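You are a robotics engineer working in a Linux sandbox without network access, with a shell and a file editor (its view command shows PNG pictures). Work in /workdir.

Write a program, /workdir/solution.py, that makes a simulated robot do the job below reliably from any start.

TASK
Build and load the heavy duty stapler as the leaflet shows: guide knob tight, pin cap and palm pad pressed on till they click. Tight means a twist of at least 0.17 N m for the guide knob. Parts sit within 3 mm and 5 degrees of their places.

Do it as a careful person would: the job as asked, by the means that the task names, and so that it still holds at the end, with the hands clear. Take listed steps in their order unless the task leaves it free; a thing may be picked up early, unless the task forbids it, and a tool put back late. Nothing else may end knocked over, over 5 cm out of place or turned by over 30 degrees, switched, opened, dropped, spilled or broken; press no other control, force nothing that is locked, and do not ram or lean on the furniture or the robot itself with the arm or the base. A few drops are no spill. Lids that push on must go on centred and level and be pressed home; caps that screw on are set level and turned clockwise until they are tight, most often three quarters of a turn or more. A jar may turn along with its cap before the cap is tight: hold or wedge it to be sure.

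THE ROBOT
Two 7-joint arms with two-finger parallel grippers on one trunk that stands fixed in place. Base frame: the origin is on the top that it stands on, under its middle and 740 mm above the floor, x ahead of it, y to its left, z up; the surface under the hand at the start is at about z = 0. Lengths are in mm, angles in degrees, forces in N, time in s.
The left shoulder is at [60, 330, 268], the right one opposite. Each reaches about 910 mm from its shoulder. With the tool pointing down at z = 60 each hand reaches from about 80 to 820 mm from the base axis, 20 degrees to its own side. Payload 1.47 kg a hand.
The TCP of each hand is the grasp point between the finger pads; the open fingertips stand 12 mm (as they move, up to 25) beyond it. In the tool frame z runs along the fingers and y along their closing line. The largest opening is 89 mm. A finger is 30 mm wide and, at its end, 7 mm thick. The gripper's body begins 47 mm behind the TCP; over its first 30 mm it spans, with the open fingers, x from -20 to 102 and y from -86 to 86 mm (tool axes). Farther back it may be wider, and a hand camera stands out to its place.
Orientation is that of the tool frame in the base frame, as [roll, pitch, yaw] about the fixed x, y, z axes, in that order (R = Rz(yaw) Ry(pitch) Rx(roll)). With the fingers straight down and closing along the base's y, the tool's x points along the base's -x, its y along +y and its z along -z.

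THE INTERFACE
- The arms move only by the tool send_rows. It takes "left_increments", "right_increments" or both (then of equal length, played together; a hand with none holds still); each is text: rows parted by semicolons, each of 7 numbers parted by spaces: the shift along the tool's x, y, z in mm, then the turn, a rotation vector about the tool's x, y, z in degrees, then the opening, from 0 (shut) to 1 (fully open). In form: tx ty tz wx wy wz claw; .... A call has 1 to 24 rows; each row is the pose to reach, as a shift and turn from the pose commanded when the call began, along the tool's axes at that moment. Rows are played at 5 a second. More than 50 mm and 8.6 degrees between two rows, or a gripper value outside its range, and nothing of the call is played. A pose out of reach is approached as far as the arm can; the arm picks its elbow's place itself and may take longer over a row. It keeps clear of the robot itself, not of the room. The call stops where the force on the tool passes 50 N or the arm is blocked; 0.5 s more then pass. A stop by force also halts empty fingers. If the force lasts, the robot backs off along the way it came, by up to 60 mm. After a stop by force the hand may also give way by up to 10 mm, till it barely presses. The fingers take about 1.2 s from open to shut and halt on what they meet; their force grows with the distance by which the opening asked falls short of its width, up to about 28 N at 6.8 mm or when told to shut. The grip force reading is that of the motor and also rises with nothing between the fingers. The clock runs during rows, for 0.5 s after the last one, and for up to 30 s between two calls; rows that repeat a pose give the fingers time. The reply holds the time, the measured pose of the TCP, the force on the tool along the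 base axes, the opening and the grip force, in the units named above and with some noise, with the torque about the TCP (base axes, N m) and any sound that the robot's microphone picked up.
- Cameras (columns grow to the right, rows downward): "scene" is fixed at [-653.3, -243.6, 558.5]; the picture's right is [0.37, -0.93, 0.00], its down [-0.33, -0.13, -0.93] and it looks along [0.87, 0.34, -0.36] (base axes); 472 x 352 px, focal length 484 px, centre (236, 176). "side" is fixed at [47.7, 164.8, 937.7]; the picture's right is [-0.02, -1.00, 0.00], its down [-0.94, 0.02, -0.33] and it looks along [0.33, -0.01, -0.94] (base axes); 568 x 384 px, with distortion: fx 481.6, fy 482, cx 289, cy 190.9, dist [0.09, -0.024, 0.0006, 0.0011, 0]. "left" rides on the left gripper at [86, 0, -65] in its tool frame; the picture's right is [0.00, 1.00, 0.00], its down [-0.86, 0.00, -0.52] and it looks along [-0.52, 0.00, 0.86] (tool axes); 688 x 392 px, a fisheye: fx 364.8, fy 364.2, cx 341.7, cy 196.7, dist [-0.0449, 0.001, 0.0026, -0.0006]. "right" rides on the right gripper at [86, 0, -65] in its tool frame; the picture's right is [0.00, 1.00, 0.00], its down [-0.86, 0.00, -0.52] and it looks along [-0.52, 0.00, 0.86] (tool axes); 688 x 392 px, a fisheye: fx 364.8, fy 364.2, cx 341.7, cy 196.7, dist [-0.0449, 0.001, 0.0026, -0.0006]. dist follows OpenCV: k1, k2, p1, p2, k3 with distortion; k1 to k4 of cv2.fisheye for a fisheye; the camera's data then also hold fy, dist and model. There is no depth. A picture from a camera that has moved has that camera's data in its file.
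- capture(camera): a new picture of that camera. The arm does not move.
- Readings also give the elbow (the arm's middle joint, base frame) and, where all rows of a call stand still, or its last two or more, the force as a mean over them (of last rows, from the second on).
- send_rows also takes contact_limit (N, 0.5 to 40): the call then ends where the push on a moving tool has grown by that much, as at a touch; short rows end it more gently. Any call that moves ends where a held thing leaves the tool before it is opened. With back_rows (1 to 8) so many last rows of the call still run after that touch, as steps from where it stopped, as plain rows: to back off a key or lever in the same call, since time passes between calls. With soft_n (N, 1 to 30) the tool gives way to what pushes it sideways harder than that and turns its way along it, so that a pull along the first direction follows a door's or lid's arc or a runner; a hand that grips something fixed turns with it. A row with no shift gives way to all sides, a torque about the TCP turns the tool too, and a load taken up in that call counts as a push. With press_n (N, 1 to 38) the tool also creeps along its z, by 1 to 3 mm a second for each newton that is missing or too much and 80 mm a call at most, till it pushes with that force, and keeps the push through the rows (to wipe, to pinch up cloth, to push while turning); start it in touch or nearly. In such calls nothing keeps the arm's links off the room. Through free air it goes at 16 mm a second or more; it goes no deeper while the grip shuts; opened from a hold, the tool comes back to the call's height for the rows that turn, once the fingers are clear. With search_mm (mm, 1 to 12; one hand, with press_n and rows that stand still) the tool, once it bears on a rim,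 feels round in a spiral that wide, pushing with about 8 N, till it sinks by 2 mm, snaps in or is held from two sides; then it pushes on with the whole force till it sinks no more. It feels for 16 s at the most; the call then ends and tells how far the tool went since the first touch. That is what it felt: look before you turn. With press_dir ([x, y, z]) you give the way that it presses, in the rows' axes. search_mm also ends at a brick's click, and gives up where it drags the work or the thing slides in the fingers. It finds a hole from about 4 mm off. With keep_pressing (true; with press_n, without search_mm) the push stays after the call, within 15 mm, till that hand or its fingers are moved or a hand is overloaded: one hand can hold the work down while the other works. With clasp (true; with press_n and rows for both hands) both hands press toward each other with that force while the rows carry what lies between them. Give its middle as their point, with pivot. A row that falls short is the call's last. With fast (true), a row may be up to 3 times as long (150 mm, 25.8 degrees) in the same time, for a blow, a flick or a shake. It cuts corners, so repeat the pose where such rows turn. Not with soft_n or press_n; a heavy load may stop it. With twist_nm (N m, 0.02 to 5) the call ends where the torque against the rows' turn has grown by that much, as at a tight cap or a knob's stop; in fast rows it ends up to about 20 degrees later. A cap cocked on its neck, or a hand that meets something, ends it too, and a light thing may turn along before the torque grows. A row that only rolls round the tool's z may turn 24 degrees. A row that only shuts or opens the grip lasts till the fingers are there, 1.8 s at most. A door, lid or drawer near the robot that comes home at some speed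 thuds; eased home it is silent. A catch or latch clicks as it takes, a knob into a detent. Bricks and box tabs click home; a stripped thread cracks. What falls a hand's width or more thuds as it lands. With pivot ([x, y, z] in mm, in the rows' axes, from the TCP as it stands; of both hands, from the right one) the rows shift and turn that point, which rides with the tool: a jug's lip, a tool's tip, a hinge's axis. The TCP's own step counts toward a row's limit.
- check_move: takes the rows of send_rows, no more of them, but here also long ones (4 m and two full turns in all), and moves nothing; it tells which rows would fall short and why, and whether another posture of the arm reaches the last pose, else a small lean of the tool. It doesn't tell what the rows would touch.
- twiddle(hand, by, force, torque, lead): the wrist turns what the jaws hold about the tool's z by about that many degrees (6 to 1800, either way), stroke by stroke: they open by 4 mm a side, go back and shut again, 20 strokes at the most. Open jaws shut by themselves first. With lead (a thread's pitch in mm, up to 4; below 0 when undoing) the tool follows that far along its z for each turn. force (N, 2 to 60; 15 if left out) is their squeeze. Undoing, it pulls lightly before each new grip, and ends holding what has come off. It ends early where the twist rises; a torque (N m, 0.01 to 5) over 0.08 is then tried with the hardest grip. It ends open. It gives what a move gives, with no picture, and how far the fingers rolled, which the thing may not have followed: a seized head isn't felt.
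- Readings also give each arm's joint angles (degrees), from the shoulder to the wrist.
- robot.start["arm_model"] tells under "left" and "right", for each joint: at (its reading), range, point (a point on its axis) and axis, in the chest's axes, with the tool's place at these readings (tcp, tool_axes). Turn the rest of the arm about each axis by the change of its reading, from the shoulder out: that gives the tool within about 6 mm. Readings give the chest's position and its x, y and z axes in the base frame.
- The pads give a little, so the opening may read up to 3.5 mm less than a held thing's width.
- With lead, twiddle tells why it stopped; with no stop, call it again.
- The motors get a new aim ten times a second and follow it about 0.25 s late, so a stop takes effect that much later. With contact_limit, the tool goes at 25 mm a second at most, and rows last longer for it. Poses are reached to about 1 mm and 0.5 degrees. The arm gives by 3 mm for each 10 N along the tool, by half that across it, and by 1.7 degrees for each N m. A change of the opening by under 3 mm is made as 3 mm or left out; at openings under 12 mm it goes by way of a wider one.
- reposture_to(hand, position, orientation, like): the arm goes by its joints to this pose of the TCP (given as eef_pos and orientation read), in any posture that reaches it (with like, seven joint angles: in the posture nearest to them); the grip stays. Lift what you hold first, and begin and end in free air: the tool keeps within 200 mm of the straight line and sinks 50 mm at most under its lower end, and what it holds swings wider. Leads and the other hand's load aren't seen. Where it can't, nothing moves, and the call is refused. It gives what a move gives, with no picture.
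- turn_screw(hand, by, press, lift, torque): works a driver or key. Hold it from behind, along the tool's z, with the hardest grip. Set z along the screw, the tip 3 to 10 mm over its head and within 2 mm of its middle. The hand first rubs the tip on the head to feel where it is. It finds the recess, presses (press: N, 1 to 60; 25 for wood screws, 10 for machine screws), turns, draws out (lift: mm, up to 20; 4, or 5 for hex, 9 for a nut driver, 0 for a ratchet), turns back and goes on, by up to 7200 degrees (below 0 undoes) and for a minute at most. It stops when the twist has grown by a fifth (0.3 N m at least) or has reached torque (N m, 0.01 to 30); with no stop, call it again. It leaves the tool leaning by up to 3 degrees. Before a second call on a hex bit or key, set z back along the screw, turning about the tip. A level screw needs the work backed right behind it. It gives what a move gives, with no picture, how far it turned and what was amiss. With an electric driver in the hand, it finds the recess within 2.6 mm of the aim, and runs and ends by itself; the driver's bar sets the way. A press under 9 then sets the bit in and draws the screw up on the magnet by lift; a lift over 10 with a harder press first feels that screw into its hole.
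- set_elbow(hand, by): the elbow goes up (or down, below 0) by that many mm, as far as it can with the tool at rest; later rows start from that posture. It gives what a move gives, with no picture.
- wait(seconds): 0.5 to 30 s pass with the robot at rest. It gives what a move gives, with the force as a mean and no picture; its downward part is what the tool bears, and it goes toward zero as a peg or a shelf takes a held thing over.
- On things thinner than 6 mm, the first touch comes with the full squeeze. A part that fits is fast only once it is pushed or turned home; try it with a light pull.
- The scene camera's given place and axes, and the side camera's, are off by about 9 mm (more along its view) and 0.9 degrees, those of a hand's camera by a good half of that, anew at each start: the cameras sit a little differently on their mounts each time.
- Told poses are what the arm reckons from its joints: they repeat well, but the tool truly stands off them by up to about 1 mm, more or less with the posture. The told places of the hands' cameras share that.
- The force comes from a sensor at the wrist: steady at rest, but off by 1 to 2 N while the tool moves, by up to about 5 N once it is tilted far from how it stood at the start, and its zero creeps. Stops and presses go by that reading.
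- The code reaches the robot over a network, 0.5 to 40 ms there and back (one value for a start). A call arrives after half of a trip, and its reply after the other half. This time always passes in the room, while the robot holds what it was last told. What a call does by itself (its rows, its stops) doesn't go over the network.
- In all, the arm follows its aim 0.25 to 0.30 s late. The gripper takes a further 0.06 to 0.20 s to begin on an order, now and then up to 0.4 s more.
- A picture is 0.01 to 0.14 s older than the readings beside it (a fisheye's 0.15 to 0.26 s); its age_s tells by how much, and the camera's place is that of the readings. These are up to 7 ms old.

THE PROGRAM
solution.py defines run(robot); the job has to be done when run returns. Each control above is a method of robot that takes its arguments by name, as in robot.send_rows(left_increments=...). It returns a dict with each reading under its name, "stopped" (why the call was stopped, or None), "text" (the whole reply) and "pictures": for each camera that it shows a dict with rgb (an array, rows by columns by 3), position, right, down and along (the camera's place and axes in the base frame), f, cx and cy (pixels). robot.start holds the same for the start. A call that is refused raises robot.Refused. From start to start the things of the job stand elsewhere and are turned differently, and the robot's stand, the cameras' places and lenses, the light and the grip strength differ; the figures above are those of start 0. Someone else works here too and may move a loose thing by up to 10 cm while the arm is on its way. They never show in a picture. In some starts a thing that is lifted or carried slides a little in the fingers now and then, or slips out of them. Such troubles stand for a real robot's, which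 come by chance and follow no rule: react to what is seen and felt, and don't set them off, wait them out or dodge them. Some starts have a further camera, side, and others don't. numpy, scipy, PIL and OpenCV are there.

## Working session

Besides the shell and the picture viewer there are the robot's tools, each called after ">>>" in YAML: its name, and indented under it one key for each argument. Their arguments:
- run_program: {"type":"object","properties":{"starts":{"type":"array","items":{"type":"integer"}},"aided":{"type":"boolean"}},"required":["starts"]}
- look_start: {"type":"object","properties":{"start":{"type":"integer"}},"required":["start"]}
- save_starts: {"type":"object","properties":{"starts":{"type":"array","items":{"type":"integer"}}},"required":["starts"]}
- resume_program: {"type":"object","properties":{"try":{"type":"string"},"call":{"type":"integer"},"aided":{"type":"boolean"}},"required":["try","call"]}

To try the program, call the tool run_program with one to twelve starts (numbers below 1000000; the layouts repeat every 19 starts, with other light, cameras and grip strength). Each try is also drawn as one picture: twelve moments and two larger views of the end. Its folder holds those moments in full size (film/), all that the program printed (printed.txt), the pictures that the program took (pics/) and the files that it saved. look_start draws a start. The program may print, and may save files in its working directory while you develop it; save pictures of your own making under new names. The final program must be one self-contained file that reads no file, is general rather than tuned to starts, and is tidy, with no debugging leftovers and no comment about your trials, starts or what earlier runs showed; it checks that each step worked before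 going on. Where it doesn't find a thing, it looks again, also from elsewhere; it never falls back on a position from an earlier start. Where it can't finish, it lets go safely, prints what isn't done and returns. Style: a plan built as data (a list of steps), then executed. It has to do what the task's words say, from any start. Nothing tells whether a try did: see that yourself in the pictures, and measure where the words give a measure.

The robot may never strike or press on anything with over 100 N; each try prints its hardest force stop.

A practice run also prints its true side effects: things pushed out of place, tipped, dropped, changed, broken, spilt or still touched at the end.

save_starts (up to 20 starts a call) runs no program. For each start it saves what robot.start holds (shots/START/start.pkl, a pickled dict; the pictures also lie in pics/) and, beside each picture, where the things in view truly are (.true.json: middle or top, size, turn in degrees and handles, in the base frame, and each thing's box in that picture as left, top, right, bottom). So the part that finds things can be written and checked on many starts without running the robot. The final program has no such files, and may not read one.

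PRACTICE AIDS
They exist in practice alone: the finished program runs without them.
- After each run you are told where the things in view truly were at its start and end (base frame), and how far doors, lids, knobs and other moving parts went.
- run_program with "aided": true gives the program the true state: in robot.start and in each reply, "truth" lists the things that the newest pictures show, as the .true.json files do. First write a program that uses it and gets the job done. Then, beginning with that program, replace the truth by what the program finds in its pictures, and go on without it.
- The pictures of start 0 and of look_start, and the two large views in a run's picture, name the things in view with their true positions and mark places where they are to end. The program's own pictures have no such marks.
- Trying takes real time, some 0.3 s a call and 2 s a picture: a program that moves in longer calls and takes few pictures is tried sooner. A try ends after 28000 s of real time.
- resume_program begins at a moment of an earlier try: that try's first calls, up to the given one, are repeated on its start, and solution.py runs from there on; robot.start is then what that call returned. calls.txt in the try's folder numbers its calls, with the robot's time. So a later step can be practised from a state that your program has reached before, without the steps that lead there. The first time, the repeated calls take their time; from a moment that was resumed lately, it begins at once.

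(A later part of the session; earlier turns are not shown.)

View /workdir/pics/m.png

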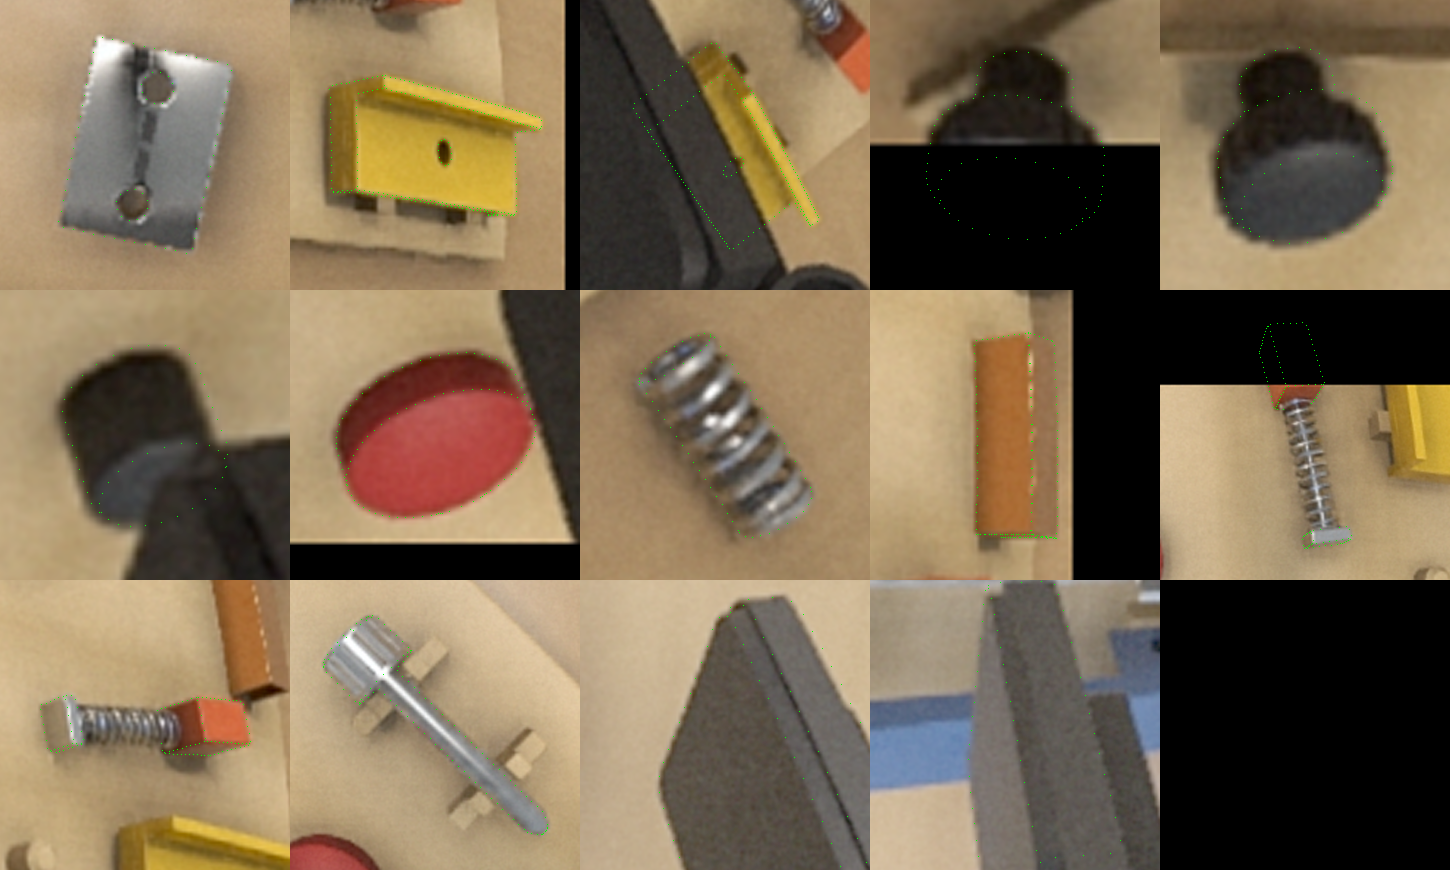

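```bash
cd /workdir && ls -la . src dev && cat dev/build.sh
```

```text
.:
total 76
drwxr-xr-x  8 agent agent  4096 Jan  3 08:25 .
drwxr-xr-x 22 root  root   4096 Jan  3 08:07 ..
drwxr-xr-x  2 agent agent  4096 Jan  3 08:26 dev
drwxr-xr-x  2 agent agent  4096 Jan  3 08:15 pics
drwxr-xr-x 12 agent agent  4096 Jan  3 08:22 runs
drwxr-xr-x 39 agent agent  4096 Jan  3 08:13 shots
-rw-r--r--  1 agent agent 20409 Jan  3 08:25 sol.py
-rw-r--r--  1 agent agent 20409 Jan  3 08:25 solution.py
drwxr-xr-x  2 agent agent  4096 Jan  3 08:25 src
drwxr-xr-x  3 agent agent  4096 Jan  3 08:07 start0

dev:
total 66528
drwxr-xr-x 2 agent agent     4096 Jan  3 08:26 .
drwxr-xr-x 8 agent agent     4096 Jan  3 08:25 ..
-rw-r--r-- 1 agent agent     3793 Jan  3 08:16 ba.py
-rwxr-xr-x 1 agent agent      179 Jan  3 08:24 build.sh
-rw-r--r-- 1 agent agent 38860447 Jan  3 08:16 cal_005_left.pkl
-rw-r--r-- 1 agent agent 17811133 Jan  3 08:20 cal_006_left.pkl
-rw-r--r-- 1 agent agent 11334421 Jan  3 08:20 cal_006_right.pkl
-rw-r--r-- 1 agent agent      919 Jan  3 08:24 colour.py
-rw-r--r-- 1 agent agent      513 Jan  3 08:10 e1.py
-rw-r--r-- 1 agent agent     1041 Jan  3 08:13 e2.py
-rw-r--r-- 1 agent agent     2286 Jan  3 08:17 e3.py
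-rw-r--r-- 1 agent agent     1627 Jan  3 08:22 e4.py
-rw-r--r-- 1 agent agent      937 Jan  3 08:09 lay.py
-rw-r--r-- 1 agent agent    37256 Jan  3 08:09 lay.txt
-rw-r--r-- 1 agent agent     4567 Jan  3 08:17 lib0.py
-rw-r--r-- 1 agent agent     4293 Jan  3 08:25 pf1.py
-rw-r--r-- 1 agent agent     4095 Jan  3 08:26 pf2.py
-rw-r--r-- 1 agent agent     3181 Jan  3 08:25 tools.py
-rw-r--r-- 1 agent agent     2724 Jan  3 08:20 vis.py

src:
total 32
drwxr-xr-x 2 agent agent  4096 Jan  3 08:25 .
drwxr-xr-x 8 agent agent  4096 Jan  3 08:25 ..
-rw-r--r-- 1 agent agent  2233 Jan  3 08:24 10_math.py
-rw-r--r-- 1 agent agent 11119 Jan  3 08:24 20_shapes.py
-rw-r--r-- 1 agent agent  7057 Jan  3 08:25 40_view.py
#!/bin/bash
# usage: build.sh [dev file appended]
cd /workdir; cat src/*.py > sol.py; cat sol.py "$@" > solution.py; python3 -c "import ast;ast.parse(open('solution.py').read())"
```

```bash
cd /workdir && cat src/10_math.py src/20_shapes.py
```

```text
"""Build and load the heavy duty stapler as its leaflet shows.

The left hand does the work; the right hand backs the hinge pin while its cap is pressed on.
Things are found by fitting simple solid models to pictures of the left hand's camera.
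PLAN, at the end of this file, lists the steps.  Units: mm, degrees, N, N m.
"""
import itertools
from dataclasses import dataclass
from functools import lru_cache

import cv2
import numpy as np
from scipy.spatial import ConvexHull
from scipy.spatial.transform import Rotation

inv, norm = np.linalg.inv, np.linalg.norm
X, Y, Z = np.eye(3)


# ---------------------------------------------------------------- poses (4 x 4 matrices)

def unit(v):
    v = np.asarray(v, float)
    return v / (norm(v, axis=-1, keepdims=True) + 1e-12)


def dot(a, b):
    return np.einsum("...i,...i->...", a, b)


def pose(place=(0, 0, 0), axes=np.eye(3)):
    m = np.eye(4)
    m[:3, :3], m[:3, 3] = axes, place
    return m


def shift(x=0.0, y=0.0, z=0.0):
    return pose((x, y, z))


def turn(rotation_vector):
    return pose(axes=Rotation.from_rotvec(rotation_vector, degrees=True).as_matrix())


def turn_of(m):
    return Rotation.from_matrix(m[:3, :3]).as_rotvec(degrees=True)


def apply(m, points):
    return np.asarray(points, float) @ m[:3, :3].T + m[:3, 3]


def angle(a, b):
    return np.degrees(np.arccos(np.clip(dot(unit(a), unit(b)), -1, 1)))


def swing(a, b):
    """The shortest turn that takes direction a to direction b."""
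    axis = np.cross(unit(a), unit(b))
    if norm(axis) < 1e-6:
        axis = np.cross(a, np.eye(3)[np.argmin(np.abs(a))])
    return turn(unit(axis) * angle(a, b))


def nudged(m, step):
    """m shifted by step[:3] and turned about its own origin by step[3:], along the outer axes."""
    return pose(m[:3, 3] + step[:3], turn(step[3:])[:3, :3] @ m[:3, :3])


def step_between(a, b):
    """The step that nudges a to b."""
    return np.r_[b[:3, 3] - a[:3, 3], turn_of(b @ inv(a))]


def apart(a, b):
    step = step_between(a, b)
    return norm(step[:3]), norm(step[3:])


def heading(v):
    return np.degrees(np.arctan2(v[1], v[0]))


def grid(*axes):
    return np.stack(np.meshgrid(*axes, indexing="ij"), -1).reshape(-1, len(axes)).astype(float)


# ---------------------------------------------------------------- solid models

class Solid:
    """The convex hull of some points.  Without a paint it only takes up room and hides things."""

    def __init__(self, points, paint=None, fillet=0.0, edged=True):
        self.hull = ConvexHull(points)
        self.corners = self.hull.points[self.hull.vertices]
        self.planes = np.unique(self.hull.equations.round(5), axis=0)
        self.low, self.high = self.corners.min(0), self.corners.max(0)
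        self.paint, self.fillet, self.edged = paint, fillet, edged and paint is not None

    def distance(self, points):
        return (points @ self.planes[:, :3].T + self.planes[:, 3]).max(-1)

    def hides(self, points, eye, skin):
        start = points @ self.planes[:, :3].T + self.planes[:, 3] - skin
        end = self.planes[:, :3] @ eye + self.planes[:, 3] - skin
        cut = start / (start - end + 1e-12)
        enter = np.where(start > 0, np.where(end > 0, 2, cut), 0).max(1)
        leave = np.where((end > 0) & (start <= 0), cut, 1).min(1)
        return enter < leave

    def edge_samples(self, spacing):
        """Rows of: point, tangent, the two faces' normals, length, fillet."""
        points, normals = self.hull.points, self.hull.equations[:, :3]
        for i, (triangle, neighbours) in enumerate(zip(self.hull.simplices, self.hull.neighbors)):
            for k, j in enumerate(neighbours):
                if j > i and normals[i] @ normals[j] < 0.9999:
                    a, b = points[np.delete(triangle, k)]
                    count = max(1, round(norm(b - a) / spacing))
                    for share in (np.arange(count) + 0.5) / count:
                        yield np.r_[a + share * (b - a), unit(b - a), normals[i], normals[j],
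                                    norm(b - a) / count, self.fillet]

    def face_samples(self, spacing):
        """Rows of: point, normal; one for each square of the spacing."""
        a, b, c = self.hull.points[self.hull.simplices].transpose(1, 0, 2)
        area = np.cumsum(norm(np.cross(b - a, c - a), axis=1) / 2)
        k = np.arange(max(1, round(area[-1] / spacing ** 2))) + 0.5
        face = np.searchsorted(area, k / len(k) * area[-1])
        uv = np.outer(k, (0.7548777, 0.5698403)) % 1
        uv = np.where(uv.sum(1, keepdims=True) > 1, 1 - uv, uv)
        points = a[face] + uv[:, :1] * (b - a)[face] + uv[:, 1:] * (c - a)[face]
        return np.c_[points, self.hull.equations[face, :3]]


def box(x, y, z, *look, **more):
    """Each side is a (from, to) pair or a half width."""
    return Solid(grid(*[s if np.ndim(s) else (-s, s) for s in (x, y, z)]), *look, **more)


def lathe(profile, *look, at=(0, 0), sides=24, **more):
    """A body of revolution about z, from (radius, z) pairs."""
    turns = np.arange(sides) * 2 * np.pi / sides
    return Solid([(at[0] + r * np.cos(t), at[1] + r * np.sin(t), z)
                  for r, z in profile for t in turns], *look, **more)


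def prism(x, outline, *look, **more):
    """An outline of (y, z) pairs drawn out along x."""
    return Solid([(side, y, z) for side in x for y, z in outline], *look, **more)


def bore(centre, normal, radius):
    """Edge samples round the mouth of a hole."""
    turns = np.arange(12) * np.pi / 6
    spokes = apply(swing(Z, normal), np.c_[np.cos(turns), np.sin(turns), 0 * turns])
    return [np.r_[np.add(centre, radius * s), np.cross(normal, s), normal, normal, radius * np.pi / 6, 0]
            for s in spokes]


class Shape:
    """A thing made of solids, with sample points on its edges and faces."""

    def __init__(self, solids, bores=(), spacing=2.0):
        self.solids, self.spacing = solids, spacing
        self.corners = np.vstack([s.corners for s in solids])
        self.low, self.high = self.corners.min(0), self.corners.max(0)
        self.radius = norm(self.corners, axis=1).max()
        edges, faces, paints = [np.reshape(bores, (-1, 14))], [], []
        for solid in solids:
            others = [s for s in solids if s is not solid]
            if solid.edged:
                rows = np.array(list(solid.edge_samples(spacing)))
                aside = 0.3 * unit(rows[:, 6:9] - rows[:, 9:12]) - 0.02 * (rows[:, 6:9] + rows[:, 9:12])
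                edges.append(rows[(self.distance(rows[:, :3] + aside, others) > 0)
                                  & (self.distance(rows[:, :3] - aside, others) > 0)])
            rows = solid.face_samples(spacing * 1.25)
            faces.append(rows[self.distance(rows[:, :3] + 0.1 * rows[:, 3:], others) > 0])
            paints += [solid.paint] * len(faces[-1])
        self.edges, self.faces, self.paints = np.vstack(edges), np.vstack(faces), np.array(paints)
        self.skin = np.vstack([self.corners, self.faces[:, :3]])

    def distance(self, points, solids=None, far=40.0):
        """Signed distance of each point from the shape, never too large, and `far` at the most."""
        result = np.full(len(points), far)
        for solid in self.solids if solids is None else solids:
            near = np.all((points > solid.low - far) & (points < solid.high + far), axis=1)
            if near.any():
                result[near] = np.minimum(result[near], solid.distance(points[near]))
        return result

    def hides(self, points, eye, skin=-0.08):
        return np.any([s.hides(points, eye, skin) for s in self.solids], axis=0)

    def outline(self, eye):
        """The edge samples seen from the eye: points, tangents, lengths, and which lie on a contour."""
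        point, one, two = self.edges[:, :3], self.edges[:, 6:9], self.edges[:, 9:12]
        sight = unit(eye - point)
        a, b, bend = dot(sight, one), dot(sight, two), dot(one, two)
        contour = (a > 0) != (b > 0)
        seen = np.flatnonzero(contour | ((np.minimum(a, b) > 0.04) & ((bend < 0.75) | (bend > 0.99995))))
        seen = seen[~self.hides(point[seen], eye)]
        rows, contour = self.edges[seen], contour[seen]
        middle = one[seen] + two[seen]
        across = unit(np.cross(sight[seen], rows[:, 3:6]))
        bulge = np.where(contour[:, None], across * np.sign(dot(across, middle))[:, None], unit(middle))
        points = rows[:, :3] + rows[:, 13:] * (bulge - middle / (1 + bend[seen, None]))
        return points, rows[:, 3:6], rows[:, 12], contour


SIDES = (-1, 1)
HINGE = np.array([0.0, 118.0, 68.0])

BASE = Shape(
    [Solid([(x * (26 + 10 * np.cos(t)), y * (130 + 10 * np.sin(t)), z) for x in SIDES for y in SIDES
            for t in np.linspace(0, np.pi / 2, 6) for z in (0, 18)], "slate", 1.0),
     box(17.2, (96, 140), (18, 54), "slate"),
     box(17.2, (136, 140), (54, 68), "slate", edged=False),
     lathe([(2.8, 18), (2.8, 32), (1.9, 33)], "steel", at=(0, -78), sides=12),
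     lathe([(5.75, 18), (5.75, 32), (4.5, 33.5)], "slate", at=(0, -50), sides=16)]
    + [solid for s in SIDES for solid in (
        lathe([(2.5, 18), (2.5, 24), (1.3, 25.5)], "steel", at=(11 * s, -124), sides=12),
        box((17.2 * s, 21.2 * s), (96, 140), (18, 78), "slate"),
        Solid([(x * s, y, z) for x, z in ((17.2, 78), (21.2, 78), (20.2, 84), (22.7, 84))
               for y in (96, 140)], "slate"),
        prism((17.2 * s, 21.2 * s), [(51, 18), (96, 18), (96, 56)], "slate"))],
    [bore(HINGE + 21.2 * s * X, s * X, 4.3) for s in SIDES], spacing=3.0)

ANVIL = Shape([box(18, 13, 5, "steel", 0.5)], [bore((11 * x, 0, 5 * z), z * Z, 3.4) for x in SIDES for z in SIDES])

GUIDE = Shape([box(40, 14, (-6, 0), "yellow", 0.4), box(40, (-14, -10), (0, 12), "yellow", 0.4)]
              + [box((36.6 * s, 40 * s), 14, (-12, -6), "yellow", 0.4) for s in SIDES],
              [bore((0, 0, 0), Z, 3.7), bore((0, 0, -6), -Z, 3.7)])

KNOB = Shape([lathe([(12.3, 2), (12.3, 10.5), (9, 12)], "black"), lathe([(6.5, -12), (6.5, 2)], "black")])

SPRING = Shape([lathe([(8.3, -18), (8.3, 18)], "steel", 1.0)])

MAGAZINE = Shape(
    [box(11, (-135, -122), (-14, 14), "steel", 0.5), box(10, (-122, 135), (-12, -9), "steel"),
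     box(7.3, (45, 48), (-9, 1), "steel"), lathe([(3, -16), (4, -12)], at=(0, -50), sides=8)]
    + [solid for s in SIDES for solid in (box((7.3 * s, 10 * s), (-122, 100), (-9, 1), "steel"),
                                          box((7.3 * s, 10 * s), (100, 135), (-9, 12), "steel"))],
    [bore((10 * s, 118, 2), s * X, 4.3) for s in SIDES], spacing=2.5)

STRIP = Shape([box(6.5, 22.5, (9, 10), "copper")] + [box((5.5 * s, 6.5 * s), 22.5, (-10, 9), "copper") for s in SIDES])

PUSHER = Shape([box(6.4, (-36, -12), 10.5, "orange", 0.7), box(6.4, (32, 36), (-10.5, 3.5), "steel", 0.5),
                Solid([(4.5 * np.cos(t), y, 4.5 * np.sin(t) - 3.5) for y in (-12, 32)
                       for t in np.arange(8) * np.pi / 4], "steel", edged=False)])

LEVER = Shape(
    [prism((-16.5, 16.5), outline, "blue", 1.5) for outline in (
        [(-138, 12), (-138, 24.5), (-100, 24.5), (-100, 11)],
        [(-100, 11), (-100, 24.5), (-18, 16), (-18, 2)],
        [(-18, 2), (-18, 16), (138, -1), (138, -7), (103, -7)])]
    + [lathe([(4, 24.5), (4, 30), (2.3, 32)], "steel", at=(0, -117), sides=12), box(6, (-124, -118), (-4, 12))]
    + [solid for s in SIDES for solid in (box((8 * s, 16 * s), (-33, -21), (-22, 4), "blue", 0.5),
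                                          box((12.5 * s, 16.5 * s), (103, 138), (-31, -7), "blue", 0.5))],
    [bore((16.5 * s, 121, -21), s * X, 4.3) for s in SIDES], spacing=3.0)

PIN = Shape([lathe([(9, 21.5), (9, 34.5), (8, 35.5)], "steel"),
             lathe([(1.7, -35.5), (3, -32), (3, 21.5)], "steel", sides=16)])

CAP = Shape([lathe([(10, -8), (10, 6.5), (8.5, 8)], "black")], [bore((0, 0, -8), -Z, 3.6)])

PAD = Shape([lathe([(19, -8), (19, 4), (13, 6.8), (4, 8)], "red", sides=32)], [bore((0, 0, -8), -Z, 4.5)])

LEAFLET = Shape([prism((-210, 210), [(-96, 0), (60, 265), (96, 265), (96, 0)], "paper", edged=False)], spacing=15.0)

SMALL_BOARD = Shape(
    [box(105, 115, (0, 8), "board"), lathe([(4.5, 8), (4.5, 16)], at=(25, 88), sides=8)]
    + [box((x - 4, x + 4), (70, 106), (8, 17)) for x in (-72, -28)]
    + [solid for x in (11, 46) for solid in (box((x - 3, x + 3), (-95, -65), (8, 20)),
                                             box((x - 3, x + 3), (-90, -70), (20, 25)))], spacing=6.0)

LONG_BOARD = Shape(
    [box(65, 140, (0, 8), "board")] + [box((-46, -8), (y - 5, y + 5), (8, 18)) for y in (-96, 99)]
    + [box((13, 57), (-38, -22), (8, 26)), box((13, 57), (108, 128), (8, 17))], spacing=6.0)


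def reach_of(opening):
    """How far the fingertips stand beyond the TCP: the fingers swing on 55 mm links."""
    return np.sqrt(55.0 ** 2 - (opening / 2 - 9.0) ** 2) - 30.0


@lru_cache(maxsize=None)
def fingers(opening):
    tip, half = reach_of(opening), opening / 2
    plate = [(x * a, tip - back) for x in SIDES for a, back in ((15, 38), (15, 3), (14.1, 0.9), (12, 0))]
    return Shape([solid for s in SIDES for solid in (
        Solid([(x, s * (half + y), z) for x, z in plate for y in (0, 7)], "black"),
        box(8, (s * (half + 7), s * (half + 15)), (tip - 40, tip - 9)),
        box(16, (s * (half + 2), s * (half + 18)), (tip - 58, tip - 38)))], spacing=2.4)
```

```bash
cd /workdir && cat src/40_view.py dev/lib0.py
```

```text
# ---------------------------------------------------------------- pictures

def sample(image, pixels):
    """Values of an image between its pixels; pixels is an array of rows by columns by 2."""
    return cv2.remap(image, pixels.astype(np.float32), None, cv2.INTER_LINEAR)


class Camera:
    """A hand camera: its pose in the tool frame and its colour cast, both found as the job goes on."""

    def __init__(self, picture, tool):
        axes = Rotation.from_matrix(np.c_[picture["right"], picture["down"], picture["along"]]).as_matrix()
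        self.mount = inv(tool) @ pose(picture["position"], axes)
        self.focal = np.array([picture["f"], picture["fy"]])
        self.centre = np.array([picture["cx"], picture["cy"]])
        self.distortion = np.r_[picture["dist"][::-1], 1]
        self.size = np.array(picture["rgb"].shape[1::-1])
        self.wood = np.zeros(2)

    def project(self, points):
        off_axis = np.hypot(points[..., 0], points[..., 1]) + 1e-9
        theta = np.arctan2(off_axis, points[..., 2])
        scale = theta * np.polyval(self.distortion, np.minimum(theta, 1.6) ** 2) / off_axis
        return self.centre + self.focal * points[..., :2] * scale[..., None]


class View:
    """A picture, with the pose and opening that the hand had."""

    def __init__(self, camera, rgb, tool, opening):
        self.camera, self.rgb, self.tool = camera, rgb, tool
        self.blockers = [(fingers(round(opening, 1)), tool)]
        level = cv2.GaussianBlur(rgb.astype(np.float32), (0, 0), 0.7)
        channels = level @ np.float32([[1, 1, 1], [3.5, -3.5, 0], [1.5, 1.5, -3]]).T / 3
        self.slopes = [cv2.Sobel(channels, -1, 1 - k, k, scale=1 / 8) for k in (0, 1)]
        self.grain = np.median(norm(self.slopes[0], axis=2))

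    @property
    def frame(self):
        return self.tool @ self.camera.mount

    @property
    def eye(self):
        return self.frame[:3, 3]

    def project(self, points):
        return self.camera.project(apply(inv(self.frame), points))

    def frames(self, pixels, margin=4):
        return np.all((pixels > margin) & (pixels < self.camera.size - 1 - margin), axis=-1)

    def sees(self, points, blockers):
        seen = self.frames(self.project(points))
        for shape, place in blockers:
            back = inv(place)
            seen[seen] = ~shape.hides(apply(back, points[seen]), apply(back, self.eye), skin=0.7)
        return seen

    def edge_geometry(self, points, tangents):
        """For edge samples: pixel, normal in the picture, and pixels moved along it for each mm."""
        pixels = self.project(points)
        along = unit(self.project(points + 0.1 * tangents) - pixels)
        normals = along[..., ::-1] * (1, -1)
        across = unit(np.cross(points - self.eye, tangents))
        rate = dot(self.project(points + 0.1 * across) - pixels, normals) / 0.1
        return pixels, normals, across * rate[..., None]

    def match_edges(self, shape, place, blockers, spread):
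        """Look for the shape's edges within about `spread` pixels of where they should be."""
        points, tangents, lengths, contour = shape.outline(apply(inv(place), self.eye))
        points, tangents = apply(place, points), tangents @ place[:3, :3].T
        seen = self.sees(points, [b for b in self.blockers if b[0] is not shape] + list(blockers))
        if seen.sum() < 4:
            return None
        pixels, normals, rates = self.edge_geometry(points[seen], tangents[seen])
        along = normals[:, ::-1] * (1, -1)
        offsets = np.arange(-round(5 * spread) - 2, round(5 * spread) + 3) / 2
        line = pixels[:, None] + offsets[:, None] * normals[:, None]
        dx, dy = (sum(sample(s, line + k * along[:, None]) for k in (-1.5, 0, 1.5)) / 3 for s in self.slopes)
        across, beside = (norm(dx * d[:, :1, None] + dy * d[:, 1:, None], axis=2) for d in (normals, along))
        before, here, after = across[:, :-2], across[:, 1:-1], across[:, 2:]
        power = np.maximum(here - 1.5 * beside[:, 1:-1] - 0.7 * self.grain, 0) * (here > before) * (here >= after)
        found = offsets[1:-1] + 0.25 * np.clip((after - before) / np.maximum(2 * here - before - after, 1e-6), -1, 1)
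        strength = power / (power + 4)
        best = np.arange(len(found)), np.argmax(strength * np.exp(-0.5 * (found / spread) ** 2), axis=1)
        foreshortening = norm(np.cross(unit(points[seen] - self.eye), tangents[seen]), axis=1)
        return Matches(points[seen], rates, found[best], strength[best], lengths[seen] * foreshortening, contour[seen])


@dataclass
class Matches:
    points: np.ndarray
    rates: np.ndarray
    offsets: np.ndarray
    strengths: np.ndarray
    lengths: np.ndarray
    contour: np.ndarray

    def weights(self, spread):
        return (self.strengths * self.lengths * np.where(self.contour, 1, 0.4)
                / (1 + (self.offsets / (0.6 * spread)) ** 2) ** 2)

    def jacobian(self, centre):
        """Pixels moved for each mm and degree by which the points are nudged about a centre."""
        return np.c_[self.rates, np.radians(np.cross(self.points - centre, self.rates))]


def fit(shape, place, views, blockers=(), leeway=(5, 5, 5, 10, 10, 10), spreads=(4, 3, 2, 1.5, 1.2, 1.2), axes=np.eye(3)):
    """Move the shape till its edges lie on those in the views.

    leeway tells how far it may be from `place`, in mm and degrees along the given axes.
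    """
    both = np.kron(np.eye(2), axes)
    prior = both @ np.diag(3.0 / np.square(leeway)) @ both.T
    result = place
    for spread in spreads:
        left, right = prior.copy(), prior @ step_between(result, place)
        for view in views:
            matches = view.match_edges(shape, result, blockers, spread)
            if matches:
                jacobian = matches.jacobian(result[:3, 3])
                weighted = jacobian.T * matches.weights(spread)
                left, right = left + weighted @ jacobian, right + weighted @ matches.offsets
        result = nudged(result, np.linalg.solve(left, right))
    return result


def fit_mount(camera, views, base, spreads):
    """Adjust the camera's mount and the stapler base's pose till base and fingers fit all views."""
    for spread in spreads:
        left, right = np.diag([1, 1, 1, 30, 30, 30, 1, 1, 1, 30, 30, 30.0]), np.zeros(12)
        for view in views:
            for shape, place in ((BASE, base), view.blockers[0]):
                matches = view.match_edges(shape, place, (), spread)
                if matches:
                    jacobian = np.c_[-matches.jacobian(view.eye) @ np.kron(np.eye(2), view.tool[:3, :3]),
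                                     matches.jacobian(base[:3, 3]) * (shape is BASE)]
                    weighted = jacobian.T * matches.weights(spread) * (1 if shape is BASE else FINGER_WEIGHT)
                    left, right = left + weighted @ jacobian, right + weighted @ matches.offsets
        step = np.linalg.solve(left, right)
        camera.mount, base = nudged(camera.mount, step[:6]), nudged(base, step[6:])
    return base


FINGER_WEIGHT = 0.3
import numpy as np, cv2, pickle, time, os
from scipy.spatial.transform import Rotation as Rot

def rx(a): return Rot.from_euler('x',a,degrees=True).as_matrix()
def ry(a): return Rot.from_euler('y',a,degrees=True).as_matrix()
def rz(a): return Rot.from_euler('z',a,degrees=True).as_matrix()
def unit(v):
    v=np.asarray(v,float); return v/np.linalg.norm(v)
def T(p=(0,0,0),R=None):
    M=np.eye(4); M[:3,3]=p
    if R is not None: M[:3,:3]=R
    return M
def ap(M,p): return np.asarray(p,float)@M[:3,:3].T+M[:3,3]
inv=np.linalg.inv
CAM=T([86,0,-65],np.array([[0,1,0],[-.856,0,-.517],[-.517,0,.856]]).T)
DOWN=np.diag([-1.,1,-1])
class Bot:
    def __init__(s,robot):
        s.r=robot; s.last=robot.start
        s.cmd={h:s.meas(h) for h in('left','right')}
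        s.grip={h:(1.0 if s.last[h+'_gripper_width']>85 else 0.0 if s.last[h+'_gripper_force']>10 else s.last[h+'_gripper_width']/89) for h in('left','right')}
    def meas(s,h):
        return T(s.last[h+'_eef_pos'],Rot.from_euler('xyz',s.last[h+'_orientation'],degrees=True).as_matrix())
    def row(s,h,M,g,A=None):
        D=inv(s.cmd[h] if A is None else A)@M
        return ' '.join('%.3f'%v for v in [*D[:3,3],*Rot.from_matrix(D[:3,:3]).as_rotvec(degrees=True),g])
    def interp(s,A,B,mm=45,deg=8):
        w=Rot.from_matrix(A[:3,:3].T@B[:3,:3]).as_rotvec()
        n=max(1,int(np.ceil(max(np.linalg.norm(B[:3,3]-A[:3,3])/mm,np.degrees(np.linalg.norm(w))/deg))))
        return [T(A[:3,3]+(B[:3,3]-A[:3,3])*k/n,A[:3,:3]@Rot.from_rotvec(w*k/n).as_matrix()) for k in range(1,n+1)]
    def go(s,h,*Ms,g=None,mm=45,deg=8,hold=0,**kw):
        if g is not None: s.grip[h]=g
        P=[];A=s.cmd[h]
        for M in Ms: P+=s.interp(A,M,mm,deg); A=M
        P+=[A]*hold
        for i in range(0,len(P),24):
            c=P[i:i+24]
            s.last=s.r.send_rows(**{h+'_increments':';'.join(s.row(h,M,s.grip[h]) for M in c)},**kw)
            s.cmd[h]=c[-1]
            if s.last['stopped']:
                print('STOPPED',s.last['stopped']); s.cmd[h]=s.meas(h); break
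        return s.last
    def err(s,h):
        D=inv(s.cmd[h])@s.meas(h)
        return D[:3,3].round(2),Rot.from_matrix(D[:3,:3]).as_rotvec(degrees=True).round(2)
    def check(s,h,*Ms):
        return s.r.check_move(**{h+'_increments':';'.join(s.row(h,M,s.grip[h]) for M in Ms)})
    def repo(s,h,M,like=None):
        kw={} if like is None else dict(like=list(map(float,like)))
        s.last=s.r.reposture_to(hand=h,position=M[:3,3].tolist(),orientation=Rot.from_matrix(M[:3,:3]).as_euler('xyz',degrees=True).tolist(),**kw)
        s.cmd[h]=M
        return s.last
    def cap(s,c):
        return s.r.capture(camera=c)
def look(eye,at,down):
    z=unit(np.asarray(at,float)-eye); x=unit(np.cross(down,z)); y=np.cross(z,x)
    M=T(eye,np.array([x,y,z]).T)@inv(CAM)
    M[:3,:3]=Rot.from_matrix(M[:3,:3]).as_matrix()
    return M
def skew(a): return np.array([[0,-a[2],a[1]],[a[2],0,-a[0]],[-a[1],a[0],0]])
class Kin:
    def __init__(s,st,h):
        m=st['arm_model'][h]; c=np.array(st['chest position'])
        s.q0=np.array(m['at']); s.lim=np.array(m['range']); s.p=np.array(m['point'])+c; s.a=np.array([unit(a) for a in m['axis']])
        s.M=T(np.array(m['tcp'])+c,Rot.from_matrix(np.array(m['tool_axes']).T).as_matrix()); s.K=[skew(a) for a in s.a]; s.h=h
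    def fk(s,q,full=False):
        A=np.eye(4); P=[];X=[]
        for i,t in enumerate(np.radians(q-s.q0)):
            P.append(ap(A,s.p[i])); X.append(A[:3,:3]@s.a[i])
            R=np.eye(3)+np.sin(t)*s.K[i]+(1-np.cos(t))*s.K[i]@s.K[i]
            A=A@T(s.p[i]-R@s.p[i],R)
        return (A@s.M,np.array(P),np.array(X)) if full else A@s.M
    def ik(s,M,q):
        q=np.array(q,float)
        for it in range(60):
            F,P,X=s.fk(q,True)
            e=np.r_[(M[:3,3]-F[:3,3])/300,Rot.from_matrix(M[:3,:3]@F[:3,:3].T).as_rotvec()]
            J=np.r_[np.cross(X,F[:3,3]-P).T/300,X.T]
            pull=np.zeros(7); pull[2]=-q[2]*.3
            pull+=np.clip(q,s.lim[:,0]+15,s.lim[:,1]-15)-q
            pull=np.radians(pull)*(it<45)
            d=pull+J.T@np.linalg.solve(J@J.T+1e-4*np.eye(6),e-J@pull)
            q=np.clip(q+np.degrees(d)*min(1,.4/max(1e-9,abs(d).max())),s.lim[:,0]+1,s.lim[:,1]-1)
        return q,np.linalg.norm(e)
    def best(s,M):
        w=ap(M,[0,0,-270])-s.p[0]; az=np.degrees(np.arctan2(w[1],w[0]))*s.a[0][2]; o=[]
        for j7 in(-120,0,120):
            q,e=s.ik(M,[az,0,0,110,0,70,j7])
            if e<1e-3: o.append((abs(q[2])+.3*abs(q[4])+3*max(0,abs(q[6])-160),tuple(q)))
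        return np.array(min(o)[1]) if o else None
```

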